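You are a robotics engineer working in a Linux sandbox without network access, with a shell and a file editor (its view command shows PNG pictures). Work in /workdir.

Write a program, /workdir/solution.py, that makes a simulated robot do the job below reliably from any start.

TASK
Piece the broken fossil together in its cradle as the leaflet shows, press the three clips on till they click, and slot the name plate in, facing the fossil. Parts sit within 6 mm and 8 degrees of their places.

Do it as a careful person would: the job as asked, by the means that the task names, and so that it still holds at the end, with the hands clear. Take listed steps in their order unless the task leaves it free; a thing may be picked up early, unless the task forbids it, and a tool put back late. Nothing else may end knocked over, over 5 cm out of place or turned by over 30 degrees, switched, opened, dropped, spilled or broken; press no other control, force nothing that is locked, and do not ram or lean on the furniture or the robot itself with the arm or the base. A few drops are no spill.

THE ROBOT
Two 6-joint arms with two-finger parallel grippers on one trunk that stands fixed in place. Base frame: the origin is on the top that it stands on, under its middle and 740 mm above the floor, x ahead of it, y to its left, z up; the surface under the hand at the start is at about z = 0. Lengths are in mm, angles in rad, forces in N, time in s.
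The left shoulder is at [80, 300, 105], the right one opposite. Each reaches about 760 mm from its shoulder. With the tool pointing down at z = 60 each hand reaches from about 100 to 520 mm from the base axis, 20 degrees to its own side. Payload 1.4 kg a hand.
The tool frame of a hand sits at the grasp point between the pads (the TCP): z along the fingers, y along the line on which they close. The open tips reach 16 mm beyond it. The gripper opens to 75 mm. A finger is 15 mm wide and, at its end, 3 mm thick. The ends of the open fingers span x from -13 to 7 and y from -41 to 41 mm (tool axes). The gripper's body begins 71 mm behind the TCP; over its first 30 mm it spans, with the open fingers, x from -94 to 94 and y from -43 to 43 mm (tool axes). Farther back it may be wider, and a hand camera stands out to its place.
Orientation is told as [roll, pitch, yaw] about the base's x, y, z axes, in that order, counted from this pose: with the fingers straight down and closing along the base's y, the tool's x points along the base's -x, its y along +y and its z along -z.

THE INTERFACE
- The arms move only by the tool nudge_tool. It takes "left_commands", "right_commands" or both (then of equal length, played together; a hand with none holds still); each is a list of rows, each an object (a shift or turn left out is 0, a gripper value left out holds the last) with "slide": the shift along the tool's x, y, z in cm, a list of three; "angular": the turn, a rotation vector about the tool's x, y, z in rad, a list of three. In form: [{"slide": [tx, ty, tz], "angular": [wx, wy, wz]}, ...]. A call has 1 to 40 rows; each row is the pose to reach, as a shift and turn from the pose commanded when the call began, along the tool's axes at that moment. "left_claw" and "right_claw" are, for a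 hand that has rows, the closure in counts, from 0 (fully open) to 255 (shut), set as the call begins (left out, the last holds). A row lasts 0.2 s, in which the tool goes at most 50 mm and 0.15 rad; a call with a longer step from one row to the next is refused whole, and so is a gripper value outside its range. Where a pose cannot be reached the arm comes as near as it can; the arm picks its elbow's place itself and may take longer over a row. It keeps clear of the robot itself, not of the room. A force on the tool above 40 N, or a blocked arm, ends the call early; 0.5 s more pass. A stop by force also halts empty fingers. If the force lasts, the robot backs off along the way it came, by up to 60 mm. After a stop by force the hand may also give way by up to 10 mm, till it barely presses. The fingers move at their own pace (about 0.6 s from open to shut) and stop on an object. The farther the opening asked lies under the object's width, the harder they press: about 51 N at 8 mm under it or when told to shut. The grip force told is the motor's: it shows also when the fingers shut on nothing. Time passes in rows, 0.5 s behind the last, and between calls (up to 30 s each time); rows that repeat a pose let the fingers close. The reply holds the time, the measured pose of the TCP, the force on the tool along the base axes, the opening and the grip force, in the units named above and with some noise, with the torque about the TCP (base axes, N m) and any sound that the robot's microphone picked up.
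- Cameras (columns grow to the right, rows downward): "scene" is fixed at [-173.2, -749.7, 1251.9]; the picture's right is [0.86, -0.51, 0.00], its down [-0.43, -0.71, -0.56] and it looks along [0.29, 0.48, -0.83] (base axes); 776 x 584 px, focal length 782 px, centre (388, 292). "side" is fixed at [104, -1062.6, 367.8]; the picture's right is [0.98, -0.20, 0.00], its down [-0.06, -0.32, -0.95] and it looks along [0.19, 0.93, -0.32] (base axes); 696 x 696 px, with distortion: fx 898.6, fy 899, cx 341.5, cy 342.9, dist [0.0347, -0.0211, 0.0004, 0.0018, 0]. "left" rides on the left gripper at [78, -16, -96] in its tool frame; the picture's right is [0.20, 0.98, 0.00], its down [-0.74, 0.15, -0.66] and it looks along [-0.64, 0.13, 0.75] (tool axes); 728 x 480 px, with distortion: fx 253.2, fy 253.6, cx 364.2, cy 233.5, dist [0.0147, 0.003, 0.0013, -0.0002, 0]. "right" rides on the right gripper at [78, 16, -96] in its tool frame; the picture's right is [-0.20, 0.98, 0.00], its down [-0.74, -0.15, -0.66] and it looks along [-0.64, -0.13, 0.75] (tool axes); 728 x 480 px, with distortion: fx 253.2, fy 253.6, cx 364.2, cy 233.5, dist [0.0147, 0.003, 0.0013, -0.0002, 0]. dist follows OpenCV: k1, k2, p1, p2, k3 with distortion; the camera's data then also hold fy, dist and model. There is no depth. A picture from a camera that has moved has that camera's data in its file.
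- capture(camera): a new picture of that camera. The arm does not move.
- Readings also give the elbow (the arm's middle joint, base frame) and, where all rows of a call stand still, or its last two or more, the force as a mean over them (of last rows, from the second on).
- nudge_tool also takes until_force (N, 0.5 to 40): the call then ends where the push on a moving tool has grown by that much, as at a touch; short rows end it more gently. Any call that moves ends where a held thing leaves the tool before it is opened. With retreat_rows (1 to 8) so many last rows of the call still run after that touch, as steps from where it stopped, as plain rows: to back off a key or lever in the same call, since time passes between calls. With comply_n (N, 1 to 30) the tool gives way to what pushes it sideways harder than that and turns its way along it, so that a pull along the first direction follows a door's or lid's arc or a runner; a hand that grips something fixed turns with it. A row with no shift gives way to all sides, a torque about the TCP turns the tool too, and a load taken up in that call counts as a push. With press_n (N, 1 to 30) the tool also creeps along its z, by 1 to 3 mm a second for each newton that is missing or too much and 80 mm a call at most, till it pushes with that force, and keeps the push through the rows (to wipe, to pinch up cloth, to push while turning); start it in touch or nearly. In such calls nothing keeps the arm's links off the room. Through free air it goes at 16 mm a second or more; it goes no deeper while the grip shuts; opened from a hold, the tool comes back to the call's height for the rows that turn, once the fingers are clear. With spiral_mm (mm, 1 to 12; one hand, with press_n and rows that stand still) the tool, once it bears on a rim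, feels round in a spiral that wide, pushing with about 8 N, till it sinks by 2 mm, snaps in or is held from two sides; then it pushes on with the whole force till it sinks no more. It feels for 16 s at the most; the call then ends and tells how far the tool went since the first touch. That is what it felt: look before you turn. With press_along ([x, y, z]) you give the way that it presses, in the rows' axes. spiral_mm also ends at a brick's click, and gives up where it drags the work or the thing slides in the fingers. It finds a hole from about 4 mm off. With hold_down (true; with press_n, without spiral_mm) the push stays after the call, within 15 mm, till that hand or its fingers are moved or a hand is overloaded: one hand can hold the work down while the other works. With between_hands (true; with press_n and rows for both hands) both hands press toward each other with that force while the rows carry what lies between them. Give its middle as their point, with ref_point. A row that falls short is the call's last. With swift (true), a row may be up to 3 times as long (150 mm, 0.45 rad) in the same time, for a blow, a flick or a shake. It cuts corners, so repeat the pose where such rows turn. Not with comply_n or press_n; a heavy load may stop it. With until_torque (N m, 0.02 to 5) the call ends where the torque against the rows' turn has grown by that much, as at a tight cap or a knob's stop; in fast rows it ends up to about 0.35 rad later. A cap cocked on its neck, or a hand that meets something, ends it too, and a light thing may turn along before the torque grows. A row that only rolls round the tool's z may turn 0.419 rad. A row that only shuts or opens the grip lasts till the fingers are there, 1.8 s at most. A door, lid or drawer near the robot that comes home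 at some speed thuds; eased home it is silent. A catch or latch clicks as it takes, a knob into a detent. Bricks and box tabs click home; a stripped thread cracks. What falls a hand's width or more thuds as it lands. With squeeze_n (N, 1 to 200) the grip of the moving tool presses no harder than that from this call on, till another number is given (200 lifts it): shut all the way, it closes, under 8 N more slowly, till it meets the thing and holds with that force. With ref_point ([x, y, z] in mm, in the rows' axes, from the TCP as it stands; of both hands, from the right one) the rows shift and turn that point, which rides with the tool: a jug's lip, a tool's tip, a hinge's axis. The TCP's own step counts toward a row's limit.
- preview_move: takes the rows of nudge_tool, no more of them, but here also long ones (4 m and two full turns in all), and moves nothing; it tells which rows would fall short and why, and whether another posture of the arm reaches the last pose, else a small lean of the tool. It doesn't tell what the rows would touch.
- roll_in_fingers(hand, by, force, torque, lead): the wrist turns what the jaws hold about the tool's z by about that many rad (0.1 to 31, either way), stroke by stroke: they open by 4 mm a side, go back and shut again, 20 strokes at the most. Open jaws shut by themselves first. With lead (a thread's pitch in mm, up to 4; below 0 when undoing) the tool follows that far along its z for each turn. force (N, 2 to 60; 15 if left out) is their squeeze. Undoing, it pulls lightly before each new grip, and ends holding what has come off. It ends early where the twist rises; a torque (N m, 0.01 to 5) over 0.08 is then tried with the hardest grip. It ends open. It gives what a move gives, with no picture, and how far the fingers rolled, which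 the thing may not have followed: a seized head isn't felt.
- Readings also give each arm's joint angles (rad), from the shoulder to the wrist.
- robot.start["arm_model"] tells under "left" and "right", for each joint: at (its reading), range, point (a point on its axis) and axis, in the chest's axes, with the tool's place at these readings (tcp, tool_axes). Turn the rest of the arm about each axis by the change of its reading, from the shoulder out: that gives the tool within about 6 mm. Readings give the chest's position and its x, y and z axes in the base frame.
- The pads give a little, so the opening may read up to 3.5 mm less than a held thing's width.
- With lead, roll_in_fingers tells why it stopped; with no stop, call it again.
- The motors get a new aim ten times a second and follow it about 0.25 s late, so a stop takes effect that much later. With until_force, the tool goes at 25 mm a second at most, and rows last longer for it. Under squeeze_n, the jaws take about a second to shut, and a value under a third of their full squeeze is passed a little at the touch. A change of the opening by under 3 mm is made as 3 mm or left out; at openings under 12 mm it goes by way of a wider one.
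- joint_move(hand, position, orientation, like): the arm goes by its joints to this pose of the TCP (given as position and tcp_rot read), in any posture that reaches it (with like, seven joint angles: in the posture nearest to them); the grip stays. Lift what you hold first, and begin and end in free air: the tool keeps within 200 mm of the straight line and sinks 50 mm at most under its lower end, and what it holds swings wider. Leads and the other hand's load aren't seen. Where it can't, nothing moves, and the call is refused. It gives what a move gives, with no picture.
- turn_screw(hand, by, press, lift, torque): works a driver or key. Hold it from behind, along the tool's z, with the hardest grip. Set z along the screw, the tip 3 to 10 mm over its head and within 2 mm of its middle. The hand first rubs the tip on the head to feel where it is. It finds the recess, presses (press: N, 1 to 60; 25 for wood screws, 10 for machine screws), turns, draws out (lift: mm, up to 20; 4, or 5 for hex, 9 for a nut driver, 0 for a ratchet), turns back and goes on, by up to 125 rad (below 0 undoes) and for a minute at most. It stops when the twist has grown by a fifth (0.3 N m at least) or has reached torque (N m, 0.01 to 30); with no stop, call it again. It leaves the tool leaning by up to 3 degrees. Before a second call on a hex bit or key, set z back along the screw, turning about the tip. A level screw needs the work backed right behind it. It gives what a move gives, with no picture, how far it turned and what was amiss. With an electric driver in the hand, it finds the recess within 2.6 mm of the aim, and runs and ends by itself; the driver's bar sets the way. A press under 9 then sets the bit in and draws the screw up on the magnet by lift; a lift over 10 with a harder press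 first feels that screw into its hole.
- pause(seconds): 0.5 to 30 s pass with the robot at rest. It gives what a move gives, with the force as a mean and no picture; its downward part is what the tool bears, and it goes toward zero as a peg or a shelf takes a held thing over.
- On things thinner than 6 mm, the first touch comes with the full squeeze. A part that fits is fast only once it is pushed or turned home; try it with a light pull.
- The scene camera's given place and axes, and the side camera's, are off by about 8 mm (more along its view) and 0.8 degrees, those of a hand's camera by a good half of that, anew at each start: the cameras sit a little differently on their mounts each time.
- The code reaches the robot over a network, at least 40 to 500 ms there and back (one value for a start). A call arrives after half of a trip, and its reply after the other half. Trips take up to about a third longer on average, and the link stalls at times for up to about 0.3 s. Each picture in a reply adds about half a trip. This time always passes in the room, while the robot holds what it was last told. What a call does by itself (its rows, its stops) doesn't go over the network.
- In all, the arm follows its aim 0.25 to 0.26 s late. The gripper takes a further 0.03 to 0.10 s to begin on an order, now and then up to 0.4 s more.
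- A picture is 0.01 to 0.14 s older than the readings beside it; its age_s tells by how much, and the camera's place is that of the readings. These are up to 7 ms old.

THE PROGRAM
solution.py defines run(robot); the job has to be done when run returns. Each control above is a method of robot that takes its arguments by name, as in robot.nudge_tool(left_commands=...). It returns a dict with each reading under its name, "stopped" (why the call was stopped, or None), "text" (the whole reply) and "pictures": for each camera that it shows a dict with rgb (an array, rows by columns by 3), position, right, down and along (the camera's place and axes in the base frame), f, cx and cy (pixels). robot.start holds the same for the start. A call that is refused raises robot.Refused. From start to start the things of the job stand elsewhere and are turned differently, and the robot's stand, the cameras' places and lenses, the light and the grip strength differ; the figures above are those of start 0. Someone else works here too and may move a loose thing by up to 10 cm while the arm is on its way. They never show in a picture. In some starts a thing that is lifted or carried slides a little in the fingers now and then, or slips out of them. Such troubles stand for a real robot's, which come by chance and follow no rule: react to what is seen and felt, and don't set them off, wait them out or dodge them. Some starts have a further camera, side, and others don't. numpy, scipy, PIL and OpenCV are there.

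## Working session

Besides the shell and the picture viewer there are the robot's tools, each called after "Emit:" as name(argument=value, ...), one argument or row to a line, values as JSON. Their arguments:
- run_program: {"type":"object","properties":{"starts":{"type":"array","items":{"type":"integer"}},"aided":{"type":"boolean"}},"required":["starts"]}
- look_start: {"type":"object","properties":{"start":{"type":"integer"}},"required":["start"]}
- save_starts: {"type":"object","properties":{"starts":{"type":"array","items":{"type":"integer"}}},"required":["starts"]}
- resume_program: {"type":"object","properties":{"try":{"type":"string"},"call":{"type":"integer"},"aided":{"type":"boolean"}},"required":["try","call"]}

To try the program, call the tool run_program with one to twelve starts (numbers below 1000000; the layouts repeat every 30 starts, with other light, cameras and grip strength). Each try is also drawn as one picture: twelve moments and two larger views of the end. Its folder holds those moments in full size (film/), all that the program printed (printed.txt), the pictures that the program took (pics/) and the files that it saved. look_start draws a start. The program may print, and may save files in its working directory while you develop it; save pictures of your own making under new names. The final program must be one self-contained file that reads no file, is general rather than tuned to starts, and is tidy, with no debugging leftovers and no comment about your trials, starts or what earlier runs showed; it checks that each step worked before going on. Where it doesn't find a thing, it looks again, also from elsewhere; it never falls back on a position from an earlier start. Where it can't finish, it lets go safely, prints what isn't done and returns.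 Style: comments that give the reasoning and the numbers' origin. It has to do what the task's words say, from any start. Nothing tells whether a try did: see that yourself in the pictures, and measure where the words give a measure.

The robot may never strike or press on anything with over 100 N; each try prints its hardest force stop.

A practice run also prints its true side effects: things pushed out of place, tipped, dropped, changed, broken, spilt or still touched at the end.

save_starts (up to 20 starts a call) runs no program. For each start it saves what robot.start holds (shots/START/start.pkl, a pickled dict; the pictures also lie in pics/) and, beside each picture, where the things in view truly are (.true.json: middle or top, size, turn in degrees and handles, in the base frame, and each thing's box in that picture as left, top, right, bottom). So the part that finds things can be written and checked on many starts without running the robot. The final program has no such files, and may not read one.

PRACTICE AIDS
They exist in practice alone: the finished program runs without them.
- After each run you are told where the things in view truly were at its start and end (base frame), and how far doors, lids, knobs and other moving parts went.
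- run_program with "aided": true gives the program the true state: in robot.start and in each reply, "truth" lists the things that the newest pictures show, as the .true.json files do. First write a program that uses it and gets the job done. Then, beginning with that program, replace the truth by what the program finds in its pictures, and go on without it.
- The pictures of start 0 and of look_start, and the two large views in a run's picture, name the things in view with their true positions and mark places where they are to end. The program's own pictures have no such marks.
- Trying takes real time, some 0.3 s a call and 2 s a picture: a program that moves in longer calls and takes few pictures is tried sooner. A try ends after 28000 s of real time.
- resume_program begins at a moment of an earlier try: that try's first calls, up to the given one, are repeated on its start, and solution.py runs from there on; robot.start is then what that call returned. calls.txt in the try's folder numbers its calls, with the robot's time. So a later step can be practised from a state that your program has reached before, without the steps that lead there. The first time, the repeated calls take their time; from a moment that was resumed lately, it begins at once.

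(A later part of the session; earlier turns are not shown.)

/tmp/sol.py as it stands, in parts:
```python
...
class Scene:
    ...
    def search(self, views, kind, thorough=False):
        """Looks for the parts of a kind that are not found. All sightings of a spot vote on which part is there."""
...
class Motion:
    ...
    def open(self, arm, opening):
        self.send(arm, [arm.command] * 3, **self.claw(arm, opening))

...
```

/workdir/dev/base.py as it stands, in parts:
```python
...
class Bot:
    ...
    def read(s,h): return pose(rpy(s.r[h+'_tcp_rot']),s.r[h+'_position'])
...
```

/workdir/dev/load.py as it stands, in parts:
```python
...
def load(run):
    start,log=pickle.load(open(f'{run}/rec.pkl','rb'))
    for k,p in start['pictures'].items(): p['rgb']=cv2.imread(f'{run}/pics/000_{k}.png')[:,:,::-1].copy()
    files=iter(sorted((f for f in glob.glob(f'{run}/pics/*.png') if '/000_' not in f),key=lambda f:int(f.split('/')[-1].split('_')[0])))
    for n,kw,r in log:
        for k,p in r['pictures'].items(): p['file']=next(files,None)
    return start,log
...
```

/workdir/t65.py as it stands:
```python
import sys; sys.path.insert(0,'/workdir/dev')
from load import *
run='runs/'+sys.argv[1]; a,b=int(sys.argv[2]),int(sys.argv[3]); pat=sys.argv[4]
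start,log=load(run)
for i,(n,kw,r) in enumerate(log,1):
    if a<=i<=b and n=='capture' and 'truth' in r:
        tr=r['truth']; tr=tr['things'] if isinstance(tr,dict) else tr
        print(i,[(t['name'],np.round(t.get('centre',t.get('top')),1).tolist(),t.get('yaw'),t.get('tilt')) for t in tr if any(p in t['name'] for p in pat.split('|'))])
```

```bash
cd /workdir && python - <<'EOF'
import pickle,glob,collections,re
c=collections.Counter()
for f in sorted(glob.glob('runs/02[0134]*/rec.pkl')+glob.glob('runs/01[789]*/rec.pkl')):
    st,rec=pickle.load(open(f,'rb'));n=0;where=[]
    for i,(name,kw,r) in enumerate(rec):
        t=r.get('text','')
        for l in t.split('\n'):
            if 'heard' in l:
                c[name,l.strip()[:60]]+=1
                if 'snap' in l or 'click' in l: n+=1
    c['snaps per run',n]+=1
for k,v in c.most_common(): print(v,k)
print([r['text'][:300] for name,kw,r in rec if name=='capture'][0])
EOF
W=150 ./tq 024_start97 480 546 'hop|press' | head -60
```

```text
160 ('nudge_tool', 'heard: snap')
50 ('snaps per run', 3)
8 ('nudge_tool', 'heard: thud')
6 ('snaps per run', 0)
2 ('nudge_tool', 'heard: pop')
2 ('snaps per run', 4)
1 ('snaps per run', 2)
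taken
480 press [-0.3 -3.0 -2.0] miss [-0.1 -4.2 2.2] [-0.1 -0.9 0.2] F [0.8 1.2 3.3] spare 0.11
481 press [0.3 3.0 -2.0] miss [0.5 4.6 1.0] [-0.0 1.0 -0.1] F [0.9 -1.5 1.1] spare 0.10
482 press [-0.0 -0.0 -3.0] miss [0.9 0.7 -2.0] [0.1 0.1 0.2] F [0.8 1.9 1.5] spare 0.10
483 hop [0.2 0.5 -0.0][-1.2 -1.9 6.4] F [1.2 -0.2 3.9]
484 hop [0.1 0.4 -0.2][1.4 1.5 3.1] F [-0.1 0.0 2.2]
486 press [-0.3 -3.0 -2.0] miss [-0.3 -3.8 2.4] [-0.2 -0.9 0.2] F [0.2 1.7 3.3] spare 0.11
487 press [0.3 3.0 -2.0] miss [0.1 5.4 1.1] [0.1 1.1 -0.1] F [0.4 -0.9 0.8] spare 0.11
488 press [-0.0 -0.0 -3.0] miss [0.6 0.9 -2.6] [0.4 0.3 0.3] F [-1.8 -1.1 1.0] spare 0.11
489 hop [-0.2 0.4 -0.3][-2.2 0.8 3.1] F [0.9 0.1 2.5]
491 press [-0.3 -3.0 -2.0] miss [0.4 -2.7 2.4] [-0.3 -0.5 0.3] F [1.1 2.3 3.9] spare 0.11
492 press [0.3 3.0 -2.0] miss [0.3 5.3 1.0] [-0.1 0.9 -0.0] F [-0.9 -3.3 0.0] spare 0.11
493 press [-0.0 -0.0 -3.0] miss [0.8 1.8 -2.0] [0.1 0.0 0.3] F [0.7 0.5 1.6] spare 0.11
494 hop [-0.0 0.4 -0.1][1.2 -1.8 6.6] F [2.8 0.7 3.8]
495 hop [-0.0 0.4 -0.2][0.3 1.4 3.1] F [0.4 0.9 2.3]
497 press [-0.3 -3.0 -2.0] miss [-0.0 -3.5 2.6] [-0.2 -0.9 0.1] F [0.7 1.7 3.5] spare 0.11
498 press [0.3 3.0 -2.0] miss [0.3 5.4 1.0] [-0.1 0.8 -0.1] F [-1.2 -2.6 0.0] spare 0.11
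499 press [-0.0 -0.0 -3.0] miss [0.8 2.3 -1.9] [0.2 0.2 0.2] F [2.2 -0.2 1.3] spare 0.11
500 hop [0.3 0.6 0.1][-1.4 -1.2 6.4] F [1.7 -0.1 3.1]
501 hop [0.4 0.6 -0.2][2.2 1.1 3.5] F [-0.4 0.1 1.6]
503 press [-0.3 -3.0 -2.0] miss [-0.2 -5.9 2.5] [-0.3 -1.5 0.3] F [0.1 2.7 3.3] spare 0.11
504 press [0.3 3.0 -2.0] miss [0.1 5.1 2.0] [-0.3 0.8 -0.1] F [0.2 -2.2 -0.9] spare 0.11
505 press [-0.0 -0.0 -3.0] miss [1.0 2.1 -1.8] [0.1 0.1 0.3] F [0.6 -0.2 1.8] spare 0.11
506 hop [-0.0 0.2 -0.5][-1.0 1.5 3.1] F [1.4 1.0 2.1]
508 press [-0.3 -3.0 -2.0] miss [-0.4 -3.2 2.5] [-0.3 -1.0 0.3] F [-1.5 0.7 2.3] spare 0.11
509 press [0.3 3.0 -2.0] miss [0.2 5.1 1.1] [0.1 1.1 0.1] F [-1.3 -1.8 0.6] spare 0.11
510 press [-0.0 -0.0 -3.0] miss [0.5 1.9 -1.7] [0.3 0.3 0.3] F [-0.1 0.0 1.1] spare 0.11
511 hop [-0.4 0.9 -0.2][-0.7 -3.4 6.5] F [2.8 0.6 5.2]
512 hop [-0.3 0.8 -0.3][0.8 1.4 3.4] F [1.4 0.1 2.8]
514 press [-0.3 -3.0 -2.0] miss [-0.2 -3.7 2.7] [-0.3 -1.0 0.3] F [1.1 2.5 4.8] spare 0.11
515 press [0.3 3.0 -2.0] miss [0.0 5.7 2.0] [-0.2 1.1 -0.2] F [-0.8 -2.1 1.0] spare 0.11
516 press [-0.0 -0.0 -3.0] miss [0.5 2.3 -1.9] [0.2 0.2 0.2] F [0.5 0.5 1.3] spare 0.11
517 hop [0.0 0.4 -0.3][-2.0 1.2 3.3] F [3.1 1.4 4.5]
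519 press [-0.3 -3.0 -2.0] miss [-0.0 -2.9 2.8] [-0.4 -0.8 0.4] F [1.1 1.9 3.9] spare 0.11
520 press [0.3 3.0 -2.0] miss [0.7 5.2 2.7] [-0.2 1.1 0.1] F [-1.0 -1.4 2.3] spare 0.11
521 press [-0.0 -0.0 -3.0] miss [0.6 2.1 -1.8] [0.1 0.3 0.3] F [0.4 0.7 2.6] spare 0.11
522 hop [-0.1 0.6 -0.3][2.4 -2.0 6.5] F [3.0 1.1 4.3]
522 PRINT the name plate does not go in.
522 STEP (home, right, 2.9, [0.04 -0.04 -1.00], [3.6 1.5 44.4], [439 -129 26], tilt 0, d, 0)
531 hop [0.1 0.2 0.0][-0.0 0.1 1.6] F [2.2 1.0 1.2]
533 press [-0.3 -3.0 -2.0] miss [-0.9 -6.8 1.0] [-0.4 -1.5 0.2] F [-0.9 0.7 2.5] spare 0.11
534 press [0.3 3.0 -2.0] miss [-0.3 2.6 -0.1] [0.1 0.6 -0.2] F [-1.1 -3.3 1.0] spare 0.11
535 press [-0.0 -0.0 -3.0] miss [0.0 -1.0 -4.6] [0.3 -0.3 0.2] F [0.8 0.2 1.6] spare 0.11
536 hop [-0.0 -0.1 -0.0][0.0 -0.0 1.4] F [1.7 0.8 2.8]
538 press [-0.3 -3.0 -2.0] miss [-0.8 -3.8 0.9] [-0.0 -0.9 0.1] F [0.9 1.9 3.3] spare 0.11
539 press [0.3 3.0 -2.0] miss [-0.6 3.0 0.1] [-0.0 0.5 -0.3] F [-0.7 -2.9 0.6] spare 0.11
540 press [-0.0 -0.0 -3.0] miss [-0.3 -0.3 -4.5] [0.3 -0.4 0.0] F [0.3 -0.4 0.1] spare 0.11
546 PRINT The fossil is mounted.
```

```bash
cd /workdir && grep -l "heard: pop" runs/0*/trace.txt; for f in $(grep -l "heard: pop" runs/0*/trace.txt); do grep -n "heard: \(pop\|snap\)" $f | cut -c1-60 | tr '\n' ';'; echo; done; python t65.py 024_start97 425 546 'plate' | cut -c1-100 | tr '\n' ';' | sed "s/\[('name plate', //g"; echo; ./tr 024_start97 425 470 | cut -c1-150 | head -50
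```

```text
runs/023_start66/trace.txt
runs/024_start98/trace.txt
506:380     TEXT ['heard: snap'];544:403     TEXT ['heard: snap'];579:438     TEXT ['heard: snap'];614:463     TEXT ['heard: pop'];645:489     TEXT ['heard: snap'];
460:336     TEXT ['heard: snap'];501:373     TEXT ['heard: snap'];536:409     TEXT ['heard: snap'];648:503     TEXT ['heard: pop'];667:516     TEXT ['heard: snap'];
429 [432.0, -476.0, 32.0], -87.0, 0)];431 [432.0, -476.0, 32.0], -87.0, 0)];435 [433.0, -476.0, 100.0], -87.0, 4)];437 [444.0, -136.0, 100.0], -95.0, 4)];439 [441.0, -136.0, 75.0], -95.0, 5)];441 [441.0, -135.0, 66.0], -95.0, 5)];443 [441.0, -135.0, 56.0], -95.0, 4)];448 [439.0, -134.0, 60.0], -95.0, 4)];450 [441.0, -134.0, 56.0], -95.0, 4)];455 [441.0, -134.0, 56.0], -95.0, 4)];461 [441.0, -136.0, 56.0], -95.0, 4)];467 [441.0, -134.0, 56.0], -95.0, 4)];472 [440.0, -135.0, 56.0], -96.0, 4)];477 [437.0, -137.0, 60.0], -95.0, 4)];479 [441.0, -136.0, 56.0], -95.0, 4)];485 [441.0, -136.0, 56.0], -95.0, 4)];490 [441.0, -134.0, 56.0], -96.0, 4)];496 [441.0, -136.0, 56.0], -95.0, 4)];502 [440.0, -138.0, 57.0], -96.0, 4)];507 [441.0, -134.0, 56.0], -96.0, 4)];513 [441.0, -136.0, 57.0], -96.0, 4)];518 [441.0, -134.0, 56.0], -96.0, 4)];525 [441.0, -137.0, 105.0], -96.0, 3)];527 [440.0, -133.0, 75.0], -96.0, 3)];530 [442.0, -134.0, 68.0], -96.0, 3)];532 [441.0, -134.0, 57.0], -96.0, 3)];537 [440.0, -134.0, 57.0], -96.0, 3)];545 [440.0, -134.0, 49.0], -96.0, 0)];
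426 ==== INSTALL name plate t=788
426   HOME name plate False [-0.4 -0.1 9.9][340.3 30.1 -17.0]
426 STEP ('home', 'right', '1.4', '[0.00 0.00 -1.00]', '[0.0 0.0 43.0]', '[439 -129 26]', 'tilt 0', 'daring', 0)
426 PICK name plate
429     see name pla True 0.58 L329 [-0.8 0.3 0.1][0.5 -1.1 -0.1] 
430     settle miss [-0.7 -0.9 -0.2] [-3 0 1 0 1 -0]
431     see name pla True 0.52 0.69 L394 [-4.5 1.7 0.0][1.9 -4.2 -2.6] 
432     settle miss [0.0 0.2 -0.7] [2 1 0 -0 -3 -2]
433   grasp off [0.2 -0.1 0.0][0.1 0.1 0.7] width 2.9 of 3.8
435     see name pla True 0.65 0.77 L241 [2.0 2.0 -0.8][-5.6 0.4 0.1] inhand [2.0 2.0 -0.8][-5.6 0.4 0.1]
435 STEP ('home', 'right', '0.9', '[0.04 -0.04 -1.00]', '[3.9 1.1 42.6]', '[439 -129 26]', 'tilt 0', 'daring', 0)
435 INSERT name plate
437     see name pla True 0.70 0.78 L250 [0.3 0.1 -0.2][0.3 -0.1 -1.8] inhand [0.3 0.1 -0.2][0.3 -0.1 -1.8]
437   OFFSET [0.6 0.1 0.1][0.2 4.1 46.4]
438     settle miss [0.4 -0.5 -0.1] [-1 3 -4 3 -0 -0]
439   OFFSET [0.0 -0.0 -0.1][0.2 1.0 21.4]
440     settle miss [0.3 -0.0 -0.5] [-1 1 1 -3 1 3]
441   OFFSET [0.0 0.1 0.1][-0.3 0.7 12.7]
442     hop [0.2 0.2 0.0][-0.7 1.0 2.7] F [0.7 0.0 2.7]
443   OFFSET [0.2 0.2 0.1][-0.5 1.0 3.0]
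444     press [-0.3 -3.0 -2.0] miss [-0.2 -4.0 2.2] [-0.4 -0.9 0.1] F [0.3 2.0 3.4] spare 0.11
445     press [0.3 3.0 -2.0] miss [0.6 4.5 0.9] [-0.1 0.8 -0.0] F [-2.0 -3.0 0.4] spare 0.11
446     press [-0.0 -0.0 -3.0] miss [0.3 1.2 -2.1] [0.1 0.0 0.2] F [0.0 -0.1 1.7] spare 0.11
446   SEAT False
447     hop [0.1 0.5 -0.0][-0.8 -0.9 6.5] F [0.6 0.4 3.4]
448   OFFSET [-0.0 0.5 -0.0][-1.3 -1.5 6.5]
449     hop [-0.0 0.5 -0.3][-0.9 0.9 2.8] F [1.3 0.1 1.4]
450   OFFSET [0.0 0.5 -0.2][-1.3 0.9 3.0]
451     press [-0.3 -3.0 -2.0] miss [-0.5 -2.7 2.3] [-0.2 -0.6 0.1] F [0.9 2.3 4.1] spare 0.11
452     press [0.3 3.0 -2.0] miss [0.4 5.5 2.9] [-0.1 1.0 -0.3] F [-0.6 -2.2 0.1] spare 0.11
453     press [-0.0 -0.0 -3.0] miss [0.4 1.5 -2.1] [0.1 0.2 0.3] F [1.6 1.1 1.6] spare 0.11
453   SEAT False
454     hop [0.4 0.4 -0.1][-1.4 0.8 2.7] F [2.2 0.2 3.3]
455   OFFSET [0.4 0.4 -0.1][-1.5 0.8 2.9]
456     press [-0.3 -3.0 -2.0] miss [-0.5 -4.1 2.2] [-0.3 -1.3 0.4] F [-1.2 2.5 3.5] spare 0.11
457     press [0.3 3.0 -2.0] miss [0.4 5.3 2.0] [0.1 1.1 -0.1] F [4.1 -0.5 2.4] spare 0.11
458     press [-0.0 -0.0 -3.0] miss [-0.1 2.5 -2.1] [0.2 0.3 0.2] F [-2.5 -0.8 0.4] spare 0.11
458   SEAT False
459     hop [-0.2 0.7 -0.1][1.1 -0.7 6.4] F [3.0 2.1 4.5]
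460     hop [-0.1 0.7 0.0][-0.9 0.8 3.1] F [0.5 -0.1 2.5]
461   OFFSET [-0.1 0.6 -0.0][-0.2 1.2 3.6]
462     press [-0.3 -3.0 -2.0] miss [0.1 -3.6 2.6] [-0.3 -0.9 0.4] F [0.4 1.9 3.5] spare 0.11
463     press [0.3 3.0 -2.0] miss [0.7 4.6 0.9] [0.0 0.9 -0.0] F [0.4 -1.9 0.3] spare 0.11
464     press [-0.0 -0.0 -3.0] miss [0.8 1.5 -1.9] [0.3 0.2 0.2] F [0.3 0.9 1.5] spare 0.11
464   SEAT False
465     hop [0.2 0.7 -0.0][-0.1 -1.4 6.3] F [1.4 0.2 2.5]
466     hop [0.1 0.6 -0.1][-0.8 1.3 2.9] F [1.3 0.6 1.3]
467   OFFSET [0.1 0.7 -0.1][-1.4 0.8 3.2]
468     press [-0.3 -3.0 -2.0] miss [-0.3 -3.2 2.9] [-0.3 -0.8 0.2] F [1.8 4.2 3.0] spare 0.11
469     press [0.3 3.0 -2.0] miss [0.3 5.2 2.3] [-0.2 0.9 -0.1] F [-1.8 -2.6 0.6] spare 0.11
```

```bash
cd /workdir && ./tr 023_start66 434 464 | cut -c1-130 | grep -v " see " | head -24; python t65.py 023_start66 436 470 cradle | cut -c1-70 | tr '\n' ' '; echo; cat > t87.py <<'EOF'
"""The plate's true tilt before its first hop, and the seat travels."""
import pickle,glob,re,sys,numpy as np
for d in sorted(sum((glob.glob('runs/%s_*'%r) for r in sys.argv[1:]),[])):
    L=open(d+'/trace.txt').read().split('\n')
    k=next((i for i,l in enumerate(L) if 'INSTALL name plate' in l),None)
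    if k is None: continue
    L=L[k:];hops=[int(l.split()[0]) for l in L if ' hop ' in l]
    if not hops: continue
    st,rec=pickle.load(open(d+'/rec.pkl','rb'))
    tr=[t for n,kw,r in rec[hops[0]-4:hops[0]] if n=='capture' for t in r.get('truth',[]) if t['name']=='name plate']
    P=[np.array(re.search(r'miss \[(.*?)\]',l).group(1).split(),float) for l in L if ' press ' in l]
    n=int(__import__('os').environ.get('N',3))
    trav=[np.linalg.norm((P[i+n-3]-P[i+n-2])[:2]) for i in range(0,len(P)-n+1,n)]
    sees=[re.search(r'True (.*?) L\d+ \[(.*?)\]\[(.*?)\]',l) for l in L if 'see name' in l and 'True' in l]
    print(d[5:],'tilt',tr[-1]['tilt'] if tr else '?','hops',len(hops),'travel',np.round(trav[:4],1).tolist(),'ry',[s.group(2).split()[1] for s in sees[:4]])
EOF
python t87.py 017 018 021 023 024
```

```text
434     settle miss [-0.2 -0.5 0.1] [-0 -0 1 -2 -1 3]
435   OFFSET [-0.0 -0.1 0.2][0.1 0.4 18.1]
436     settle miss [-1.2 0.7 -0.0] [-0 -6 10 -2 -2 -3]
437   OFFSET [-0.0 -0.1 -0.2][1.1 -1.1 9.8]
438     TEXT ['heard: snap']
438     hop [0.2 -0.2 -0.1][0.2 0.6 -0.3] F [1.4 -1.8 0.9]
439   OFFSET [0.2 -0.2 -0.1][0.4 0.5 -0.1]
439 PRESS_ON clip 3
440     press [-0.0 -0.0 -10.0] miss [0.4 1.6 -2.7] [0.3 0.3 -0.1] F [-6.4 3.0 6.3] spare 0.26
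441     press [-0.0 -0.0 -18.0] miss [-0.7 2.0 -4.1] [0.3 0.7 -0.0] F [0.7 -1.1 16.8] spare 0.29
442     press [-0.0 -0.0 -26.0] miss [-2.4 4.1 -7.6] [1.0 1.6 -0.3] F [-3.5 1.3 21.1] spare 0.31
443     press [-0.0 -0.0 -33.0] miss [-3.2 4.6 -14.1] [1.3 2.4 -0.2] F [-1.9 0.7 28.4] spare 0.28
445     hop [-1.0 -0.5 -0.1][2.5 -8.3 6.0] F [0.2 0.9 4.6]
446   OFFSET [-1.1 -0.5 -0.0][1.9 -9.1 5.9]
447     hop [-1.5 -0.7 -0.0][2.0 -9.0 6.1] F [1.0 0.9 3.8]
448     hop [-1.6 -0.6 0.0][1.8 -9.1 6.0] F [-0.5 1.1 2.8]
449     hop [-1.8 -0.8 0.0][2.0 -9.0 6.0] F [1.2 0.9 4.5]
450     hop [-2.0 -0.9 0.1][2.0 -9.0 5.8] F [-4.3 6.8 1.3]
451   OFFSET [-2.1 -0.9 0.1][2.0 -9.5 6.0]
452     hop [-2.2 -1.0 0.0][2.0 -9.5 6.3] F [-0.8 3.1 2.3]
453     hop [-2.4 -1.0 0.2][2.1 -9.4 6.2] F [1.7 1.9 5.2]
454     hop [-2.6 -1.2 0.1][1.8 -9.7 6.1] F [-2.3 3.6 2.4]
455     hop [-2.6 -1.1 0.1][2.1 -9.3 6.2] F [0.7 1.4 3.9]
456   OFFSET [-2.7 -1.1 0.1][2.0 -9.8 6.3]
437 [('fossil cradle', [315.0, -97.0, 18.0], 177.0, 0)] 439 [('fossil cradle', [315.0, -97.0, 18.0], 177.0, 0)] 446 [('fossil cradle', [315.0, -97.0, 18.0], 177.0, 0)] 451 [('fossil cradle', [315.0, -97.0, 18.0], 177.0, 0)] 456 [('fossil cradle', [315.0, -97.0, 18.0], 177.0, 0)] 462 [('fossil cradle', [315.0, -12.0, 23.0], -142.0, 4)] 465 [('fossil cradle', [313.0, -10.0, 18.0], -142.0, 0)] 468 [('fossil cradle', [313.0, -10.0, 18.0], -142.0, 0)] 
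017_start0 tilt 0 hops 3 travel [5.6] ry ['0.2', '-0.2', '0.1', '-0.3']
017_start1 tilt 0 hops 1 travel [4.2] ry ['0.1', '-0.0', '-0.0', '-0.0']
017_start19 tilt 1 hops 1 travel [4.9] ry ['0.3', '0.3', '-0.2', '-0.0']
017_start2 tilt 0 hops 1 travel [4.0] ry ['0.1', '-0.0', '0.0', '0.0']
017_start24 tilt 1 hops 1 travel [5.0] ry ['0.3', '0.2', '-0.2', '0.1']
017_start27 tilt 1 hops 9 travel [5.1] ry ['0.0', '-0.3', '0.6', '-1.8']
017_start3 tilt 0 hops 1 travel [4.2] ry ['0.2', '-0.2', '0.1', '0.1']
017_start8 tilt 4 hops 3 travel [3.9] ry ['-1.4', '-0.4', '2.3', '-0.1']
018_start34 tilt 1 hops 1 travel [5.8] ry ['0.0', '-0.3', '0.7', '0.3']
018_start35 tilt 0 hops 1 travel [6.0] ry ['0.0', '-0.2', '0.2', '0.1']
018_start36 tilt 0 hops 1 travel [5.4] ry ['0.2', '-0.3', '0.1', '-0.1']
018_start39 tilt 0 hops 1 travel [5.6] ry ['-0.1', '-0.1', '0.4', '0.0']
018_start40 tilt 1 hops 4 travel [4.6] ry ['-0.1', '0.5', '0.1', '0.3']
018_start42 tilt 1 hops 2 travel [5.9] ry ['-0.3', '-0.2', '0.1', '-0.2']
018_start43 tilt 1 hops 2 travel [4.9] ry ['-0.9', '-0.4', '0.4', '0.2']
018_start45 tilt 1 hops 2 travel [4.8] ry ['0.3', '0.3', '-0.6', '-0.2']
018_start47 tilt 1 hops 4 travel [5.1] ry ['0.5', '-0.0', '0.5', '0.1']
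021_start61 tilt 0 hops 1 travel [4.5] ry ['-0.2', '-0.1', '-0.3', '0.3']
021_start62 tilt 0 hops 3 travel [4.5] ry ['0.1', '0.1', '-0.0', '-0.1']
021_start63 tilt 0 hops 2 travel [4.0] ry ['1.4', '-0.0', '-1.7', '-0.4']
021_start67 tilt 0 hops 1 travel [5.2] ry ['-0.1', '-0.1', '-0.5', '0.4']
021_start68 tilt 2 hops 2 travel [4.0] ry ['0.4', '0.4', '0.4', '0.2']
021_start71 tilt 1 hops 1 travel [5.3] ry ['0.3', '0.1', '-0.0', '-0.1']
021_start76 tilt 1 hops 44 travel [5.5] ry ['-0.6', '-1.4', '1.0', '0.3']
021_start79 tilt 2 hops 1 travel [5.4] ry ['-0.4', '0.1', '1.7', '0.3']
021_start84 tilt 1 hops 1 travel [5.0] ry ['0.1', '-1.0', '1.4', '-2.8']
021_start86 tilt 0 hops 5 travel [5.1] ry ['0.9', '0.3', '-1.1', '0.1']
023_start24 tilt 1 hops 7 travel [5.0] ry ['0.5', '0.4', '-0.5', '-4.6']
023_start48 tilt 0 hops 1 travel [5.0] ry ['-0.0', '-0.2', '0.2', '-0.0']
023_start66 tilt 0 hops 3 travel [3.6] ry ['-0.5', '0.1', '0.2', '3.1']
023_start89 tilt 0 hops 3 travel [6.1] ry ['0.0', '-0.1', '0.1', '0.0']
024_start100 tilt 2 hops 15 travel [12.0, 13.5, 14.2, 14.9] ry ['-0.2', '3.9', '-1.5', '-0.6']
024_start101 tilt 1 hops 1 travel [5.1] ry ['0.4', '0.7', '0.4', '-1.0']
024_start90 tilt 0 hops 1 travel [5.2] ry ['-0.1', '0.0', '3.3', '-0.1']
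024_start92 tilt 0 hops 1 travel [4.3] ry ['-0.4', '-0.3', '0.3', '0.2']
024_start93 tilt 0 hops 1 travel [4.3] ry ['-0.1', '-0.2', '0.3', '0.0']
024_start94 tilt 1 hops 2 travel [5.4] ry ['0.1', '-0.1', '0.3', '0.1']
024_start95 tilt 0 hops 1 travel [5.8] ry ['0.0', '0.2', '0.1', '0.2']
024_start96 tilt 0 hops 1 travel [5.0] ry ['-0.2', '-0.0', '0.4', '-0.0']
024_start97 tilt 5 hops 25 travel [8.5, 8.2, 9.4, 8.2] ry ['0.3', '1.7', '2.0', '0.1']
024_start98 tilt 2 hops 115 travel [] ry ['-0.1', '-0.3', '0.2', '0.1']
024_start99 tilt 0 hops 1 travel [6.0] ry ['0.0', '-0.2', '0.3', '0.2']
```

```bash
cd /workdir && for r in 021_start76 024_start100; do a=$(grep "INSTALL name plate" runs/$r/trace.txt | head -1 | awk '{print $1}'); echo == $r $a; ./tr $r $a 9999 | grep -E "see name|STEP|PRINT|SEAT" | cut -c1-150 | head -22;  python t65.py $r $a 9999 'plate' | cut -c1-100 | tr '\n' ';' | sed "s/\[('name plate', //g; s/\.0//g"; echo; done
```

```text
== 021_start76 365
365 STEP ('home', 'right', '1.1', '[0.25 0.00 -0.97]', '[-4.0 0.0 44.1]', '[285 72 26]', 'tilt 0', 'daring', 0)
368     see name pla True 0.60 L382 [-1.5 -0.6 0.0][0.4 -1.2 -0.1] 
370     see name pla True 0.60 0.76 L397 [1.0 -1.4 0.4][2.1 0.6 -1.8] 
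374     see name pla True 0.74 0.80 L302 [-0.2 1.0 -0.1][-0.6 -0.2 0.2] inhand [-0.2 1.0 -0.1][-0.6 -0.2 0.2]
374 STEP ('home', 'right', '0.4', '[0.26 0.00 -0.96]', '[-3.9 0.1 43.4]', '[285 72 26]', 'tilt 0', 'daring', 0)
376     see name pla True 0.64 0.65 L276 [0.0 0.3 -0.1][-0.4 -0.0 -0.0] inhand [0.0 0.3 -0.1][-0.3 -0.0 -0.0]
411 PRINT Trying again: the name plate does not go in.
411 STEP ('home', 'right', '2.4', '[0.27 0.00 -0.96]', '[-3.7 0.1 43.4]', '[285 72 26]', 'tilt 0', 'daring', 0)
414     see name pla True 0.70 0.74 L255 [0.0 0.7 -0.0][-0.5 -0.0 0.2] inhand [0.0 0.7 -0.0][-0.5 -0.0 0.2]
450   SEAT True
457 PRINT The fossil is mounted.
368 [415, -408, 32], -95, 0)];370 [415, -408, 32], -95, 0)];374 [416, -408, 99], -95, 0)];376 [284, 72, 99], 13, 1)];380 [286, 73, 72], 13, 1)];382 [287, 72, 63], 13, 1)];385 [286, 72, 58], 13, 0)];390 [286, 72, 58], 13, 0)];395 [287, 73, 58], 14, 1)];400 [286, 71, 58], 13, 1)];405 [288, 74, 58], 13, 1)];410 [285, 71, 57], 13, 1)];414 [287, 72, 103], 13, 1)];418 [286, 73, 69], 14, 0)];420 [285, 73, 61], 14, 0)];423 [285, 73, 58], 14, 0)];428 [286, 72, 58], 13, 0)];433 [287, 73, 58], 13, 1)];438 [286, 71, 58], 13, 1)];443 [287, 74, 58], 13, 1)];447 [288, 73, 49], 13, 1)];456 [288, 72, 49], 13, 0)];
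== 024_start100 452
452 STEP ('home', 'right', '0.8', '[0.00 0.00 -1.00]', '[0.0 0.0 43.0]', '[287 -160 26]', 'tilt 0', 'daring', 0)
455     see name pla True 0.49 L371 [0.3 -0.2 0.2][0.3 -0.5 0.1] 
458     see name pla True 0.53 0.67 L373 [-3.2 3.9 0.2][1.9 -2.6 -3.1] 
462     see name pla True 0.42 0.64 L309 [1.6 -1.5 -0.3][-2.8 -0.3 -4.5] inhand [1.6 -1.5 -0.3][-2.8 -0.3 -4.5]
462 STEP ('home', 'right', '0.4', '[-0.02 -0.03 -1.00]', '[5.3 1.6 47.0]', '[287 -160 26]', 'tilt 0', 'daring', 0)
465     see name pla True 0.56 0.56 L246 [-0.1 -0.6 0.0][0.9 -0.2 -0.9] inhand [-0.1 -0.6 0.0][0.9 -0.2 -0.9]
474   SEAT False
479   SEAT False
484   SEAT False
489   SEAT False
494   SEAT False
499   SEAT False
504   SEAT False
509   SEAT False
514   SEAT False
519   SEAT False
524   SEAT False
529   SEAT False
534   SEAT False
539   SEAT False
544   SEAT True
551 PRINT The fossil is mounted.
455 [423, -477, 32], -87, 0)];458 [423, -477, 32], -87, 0)];462 [423, -476, 101], -87, 3)];465 [289, -157, 107], -4, 2)];467 [289, -157, 79], -3, 2)];469 [289, -158, 69], -4, 2)];471 [288, -158, 58], -4, 3)];476 [289, -158, 58], -4, 3)];481 [289, -159, 58], -4, 3)];486 [287, -159, 59], -4, 3)];491 [288, -159, 57], -4, 3)];496 [287, -158, 59], -4, 3)];501 [288, -160, 59], -3, 2)];506 [290, -157, 59], -4, 2)];511 [286, -159, 59], -4, 2)];516 [290, -159, 59], -4, 3)];521 [287, -157, 59], -4, 3)];526 [288, -160, 58], -4, 3)];531 [289, -158, 58], -4, 3)];536 [285, -158, 59], -4, 2)];541 [288, -160, 55], -4, 3)];550 [289, -160, 49], -4, 0)];
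```

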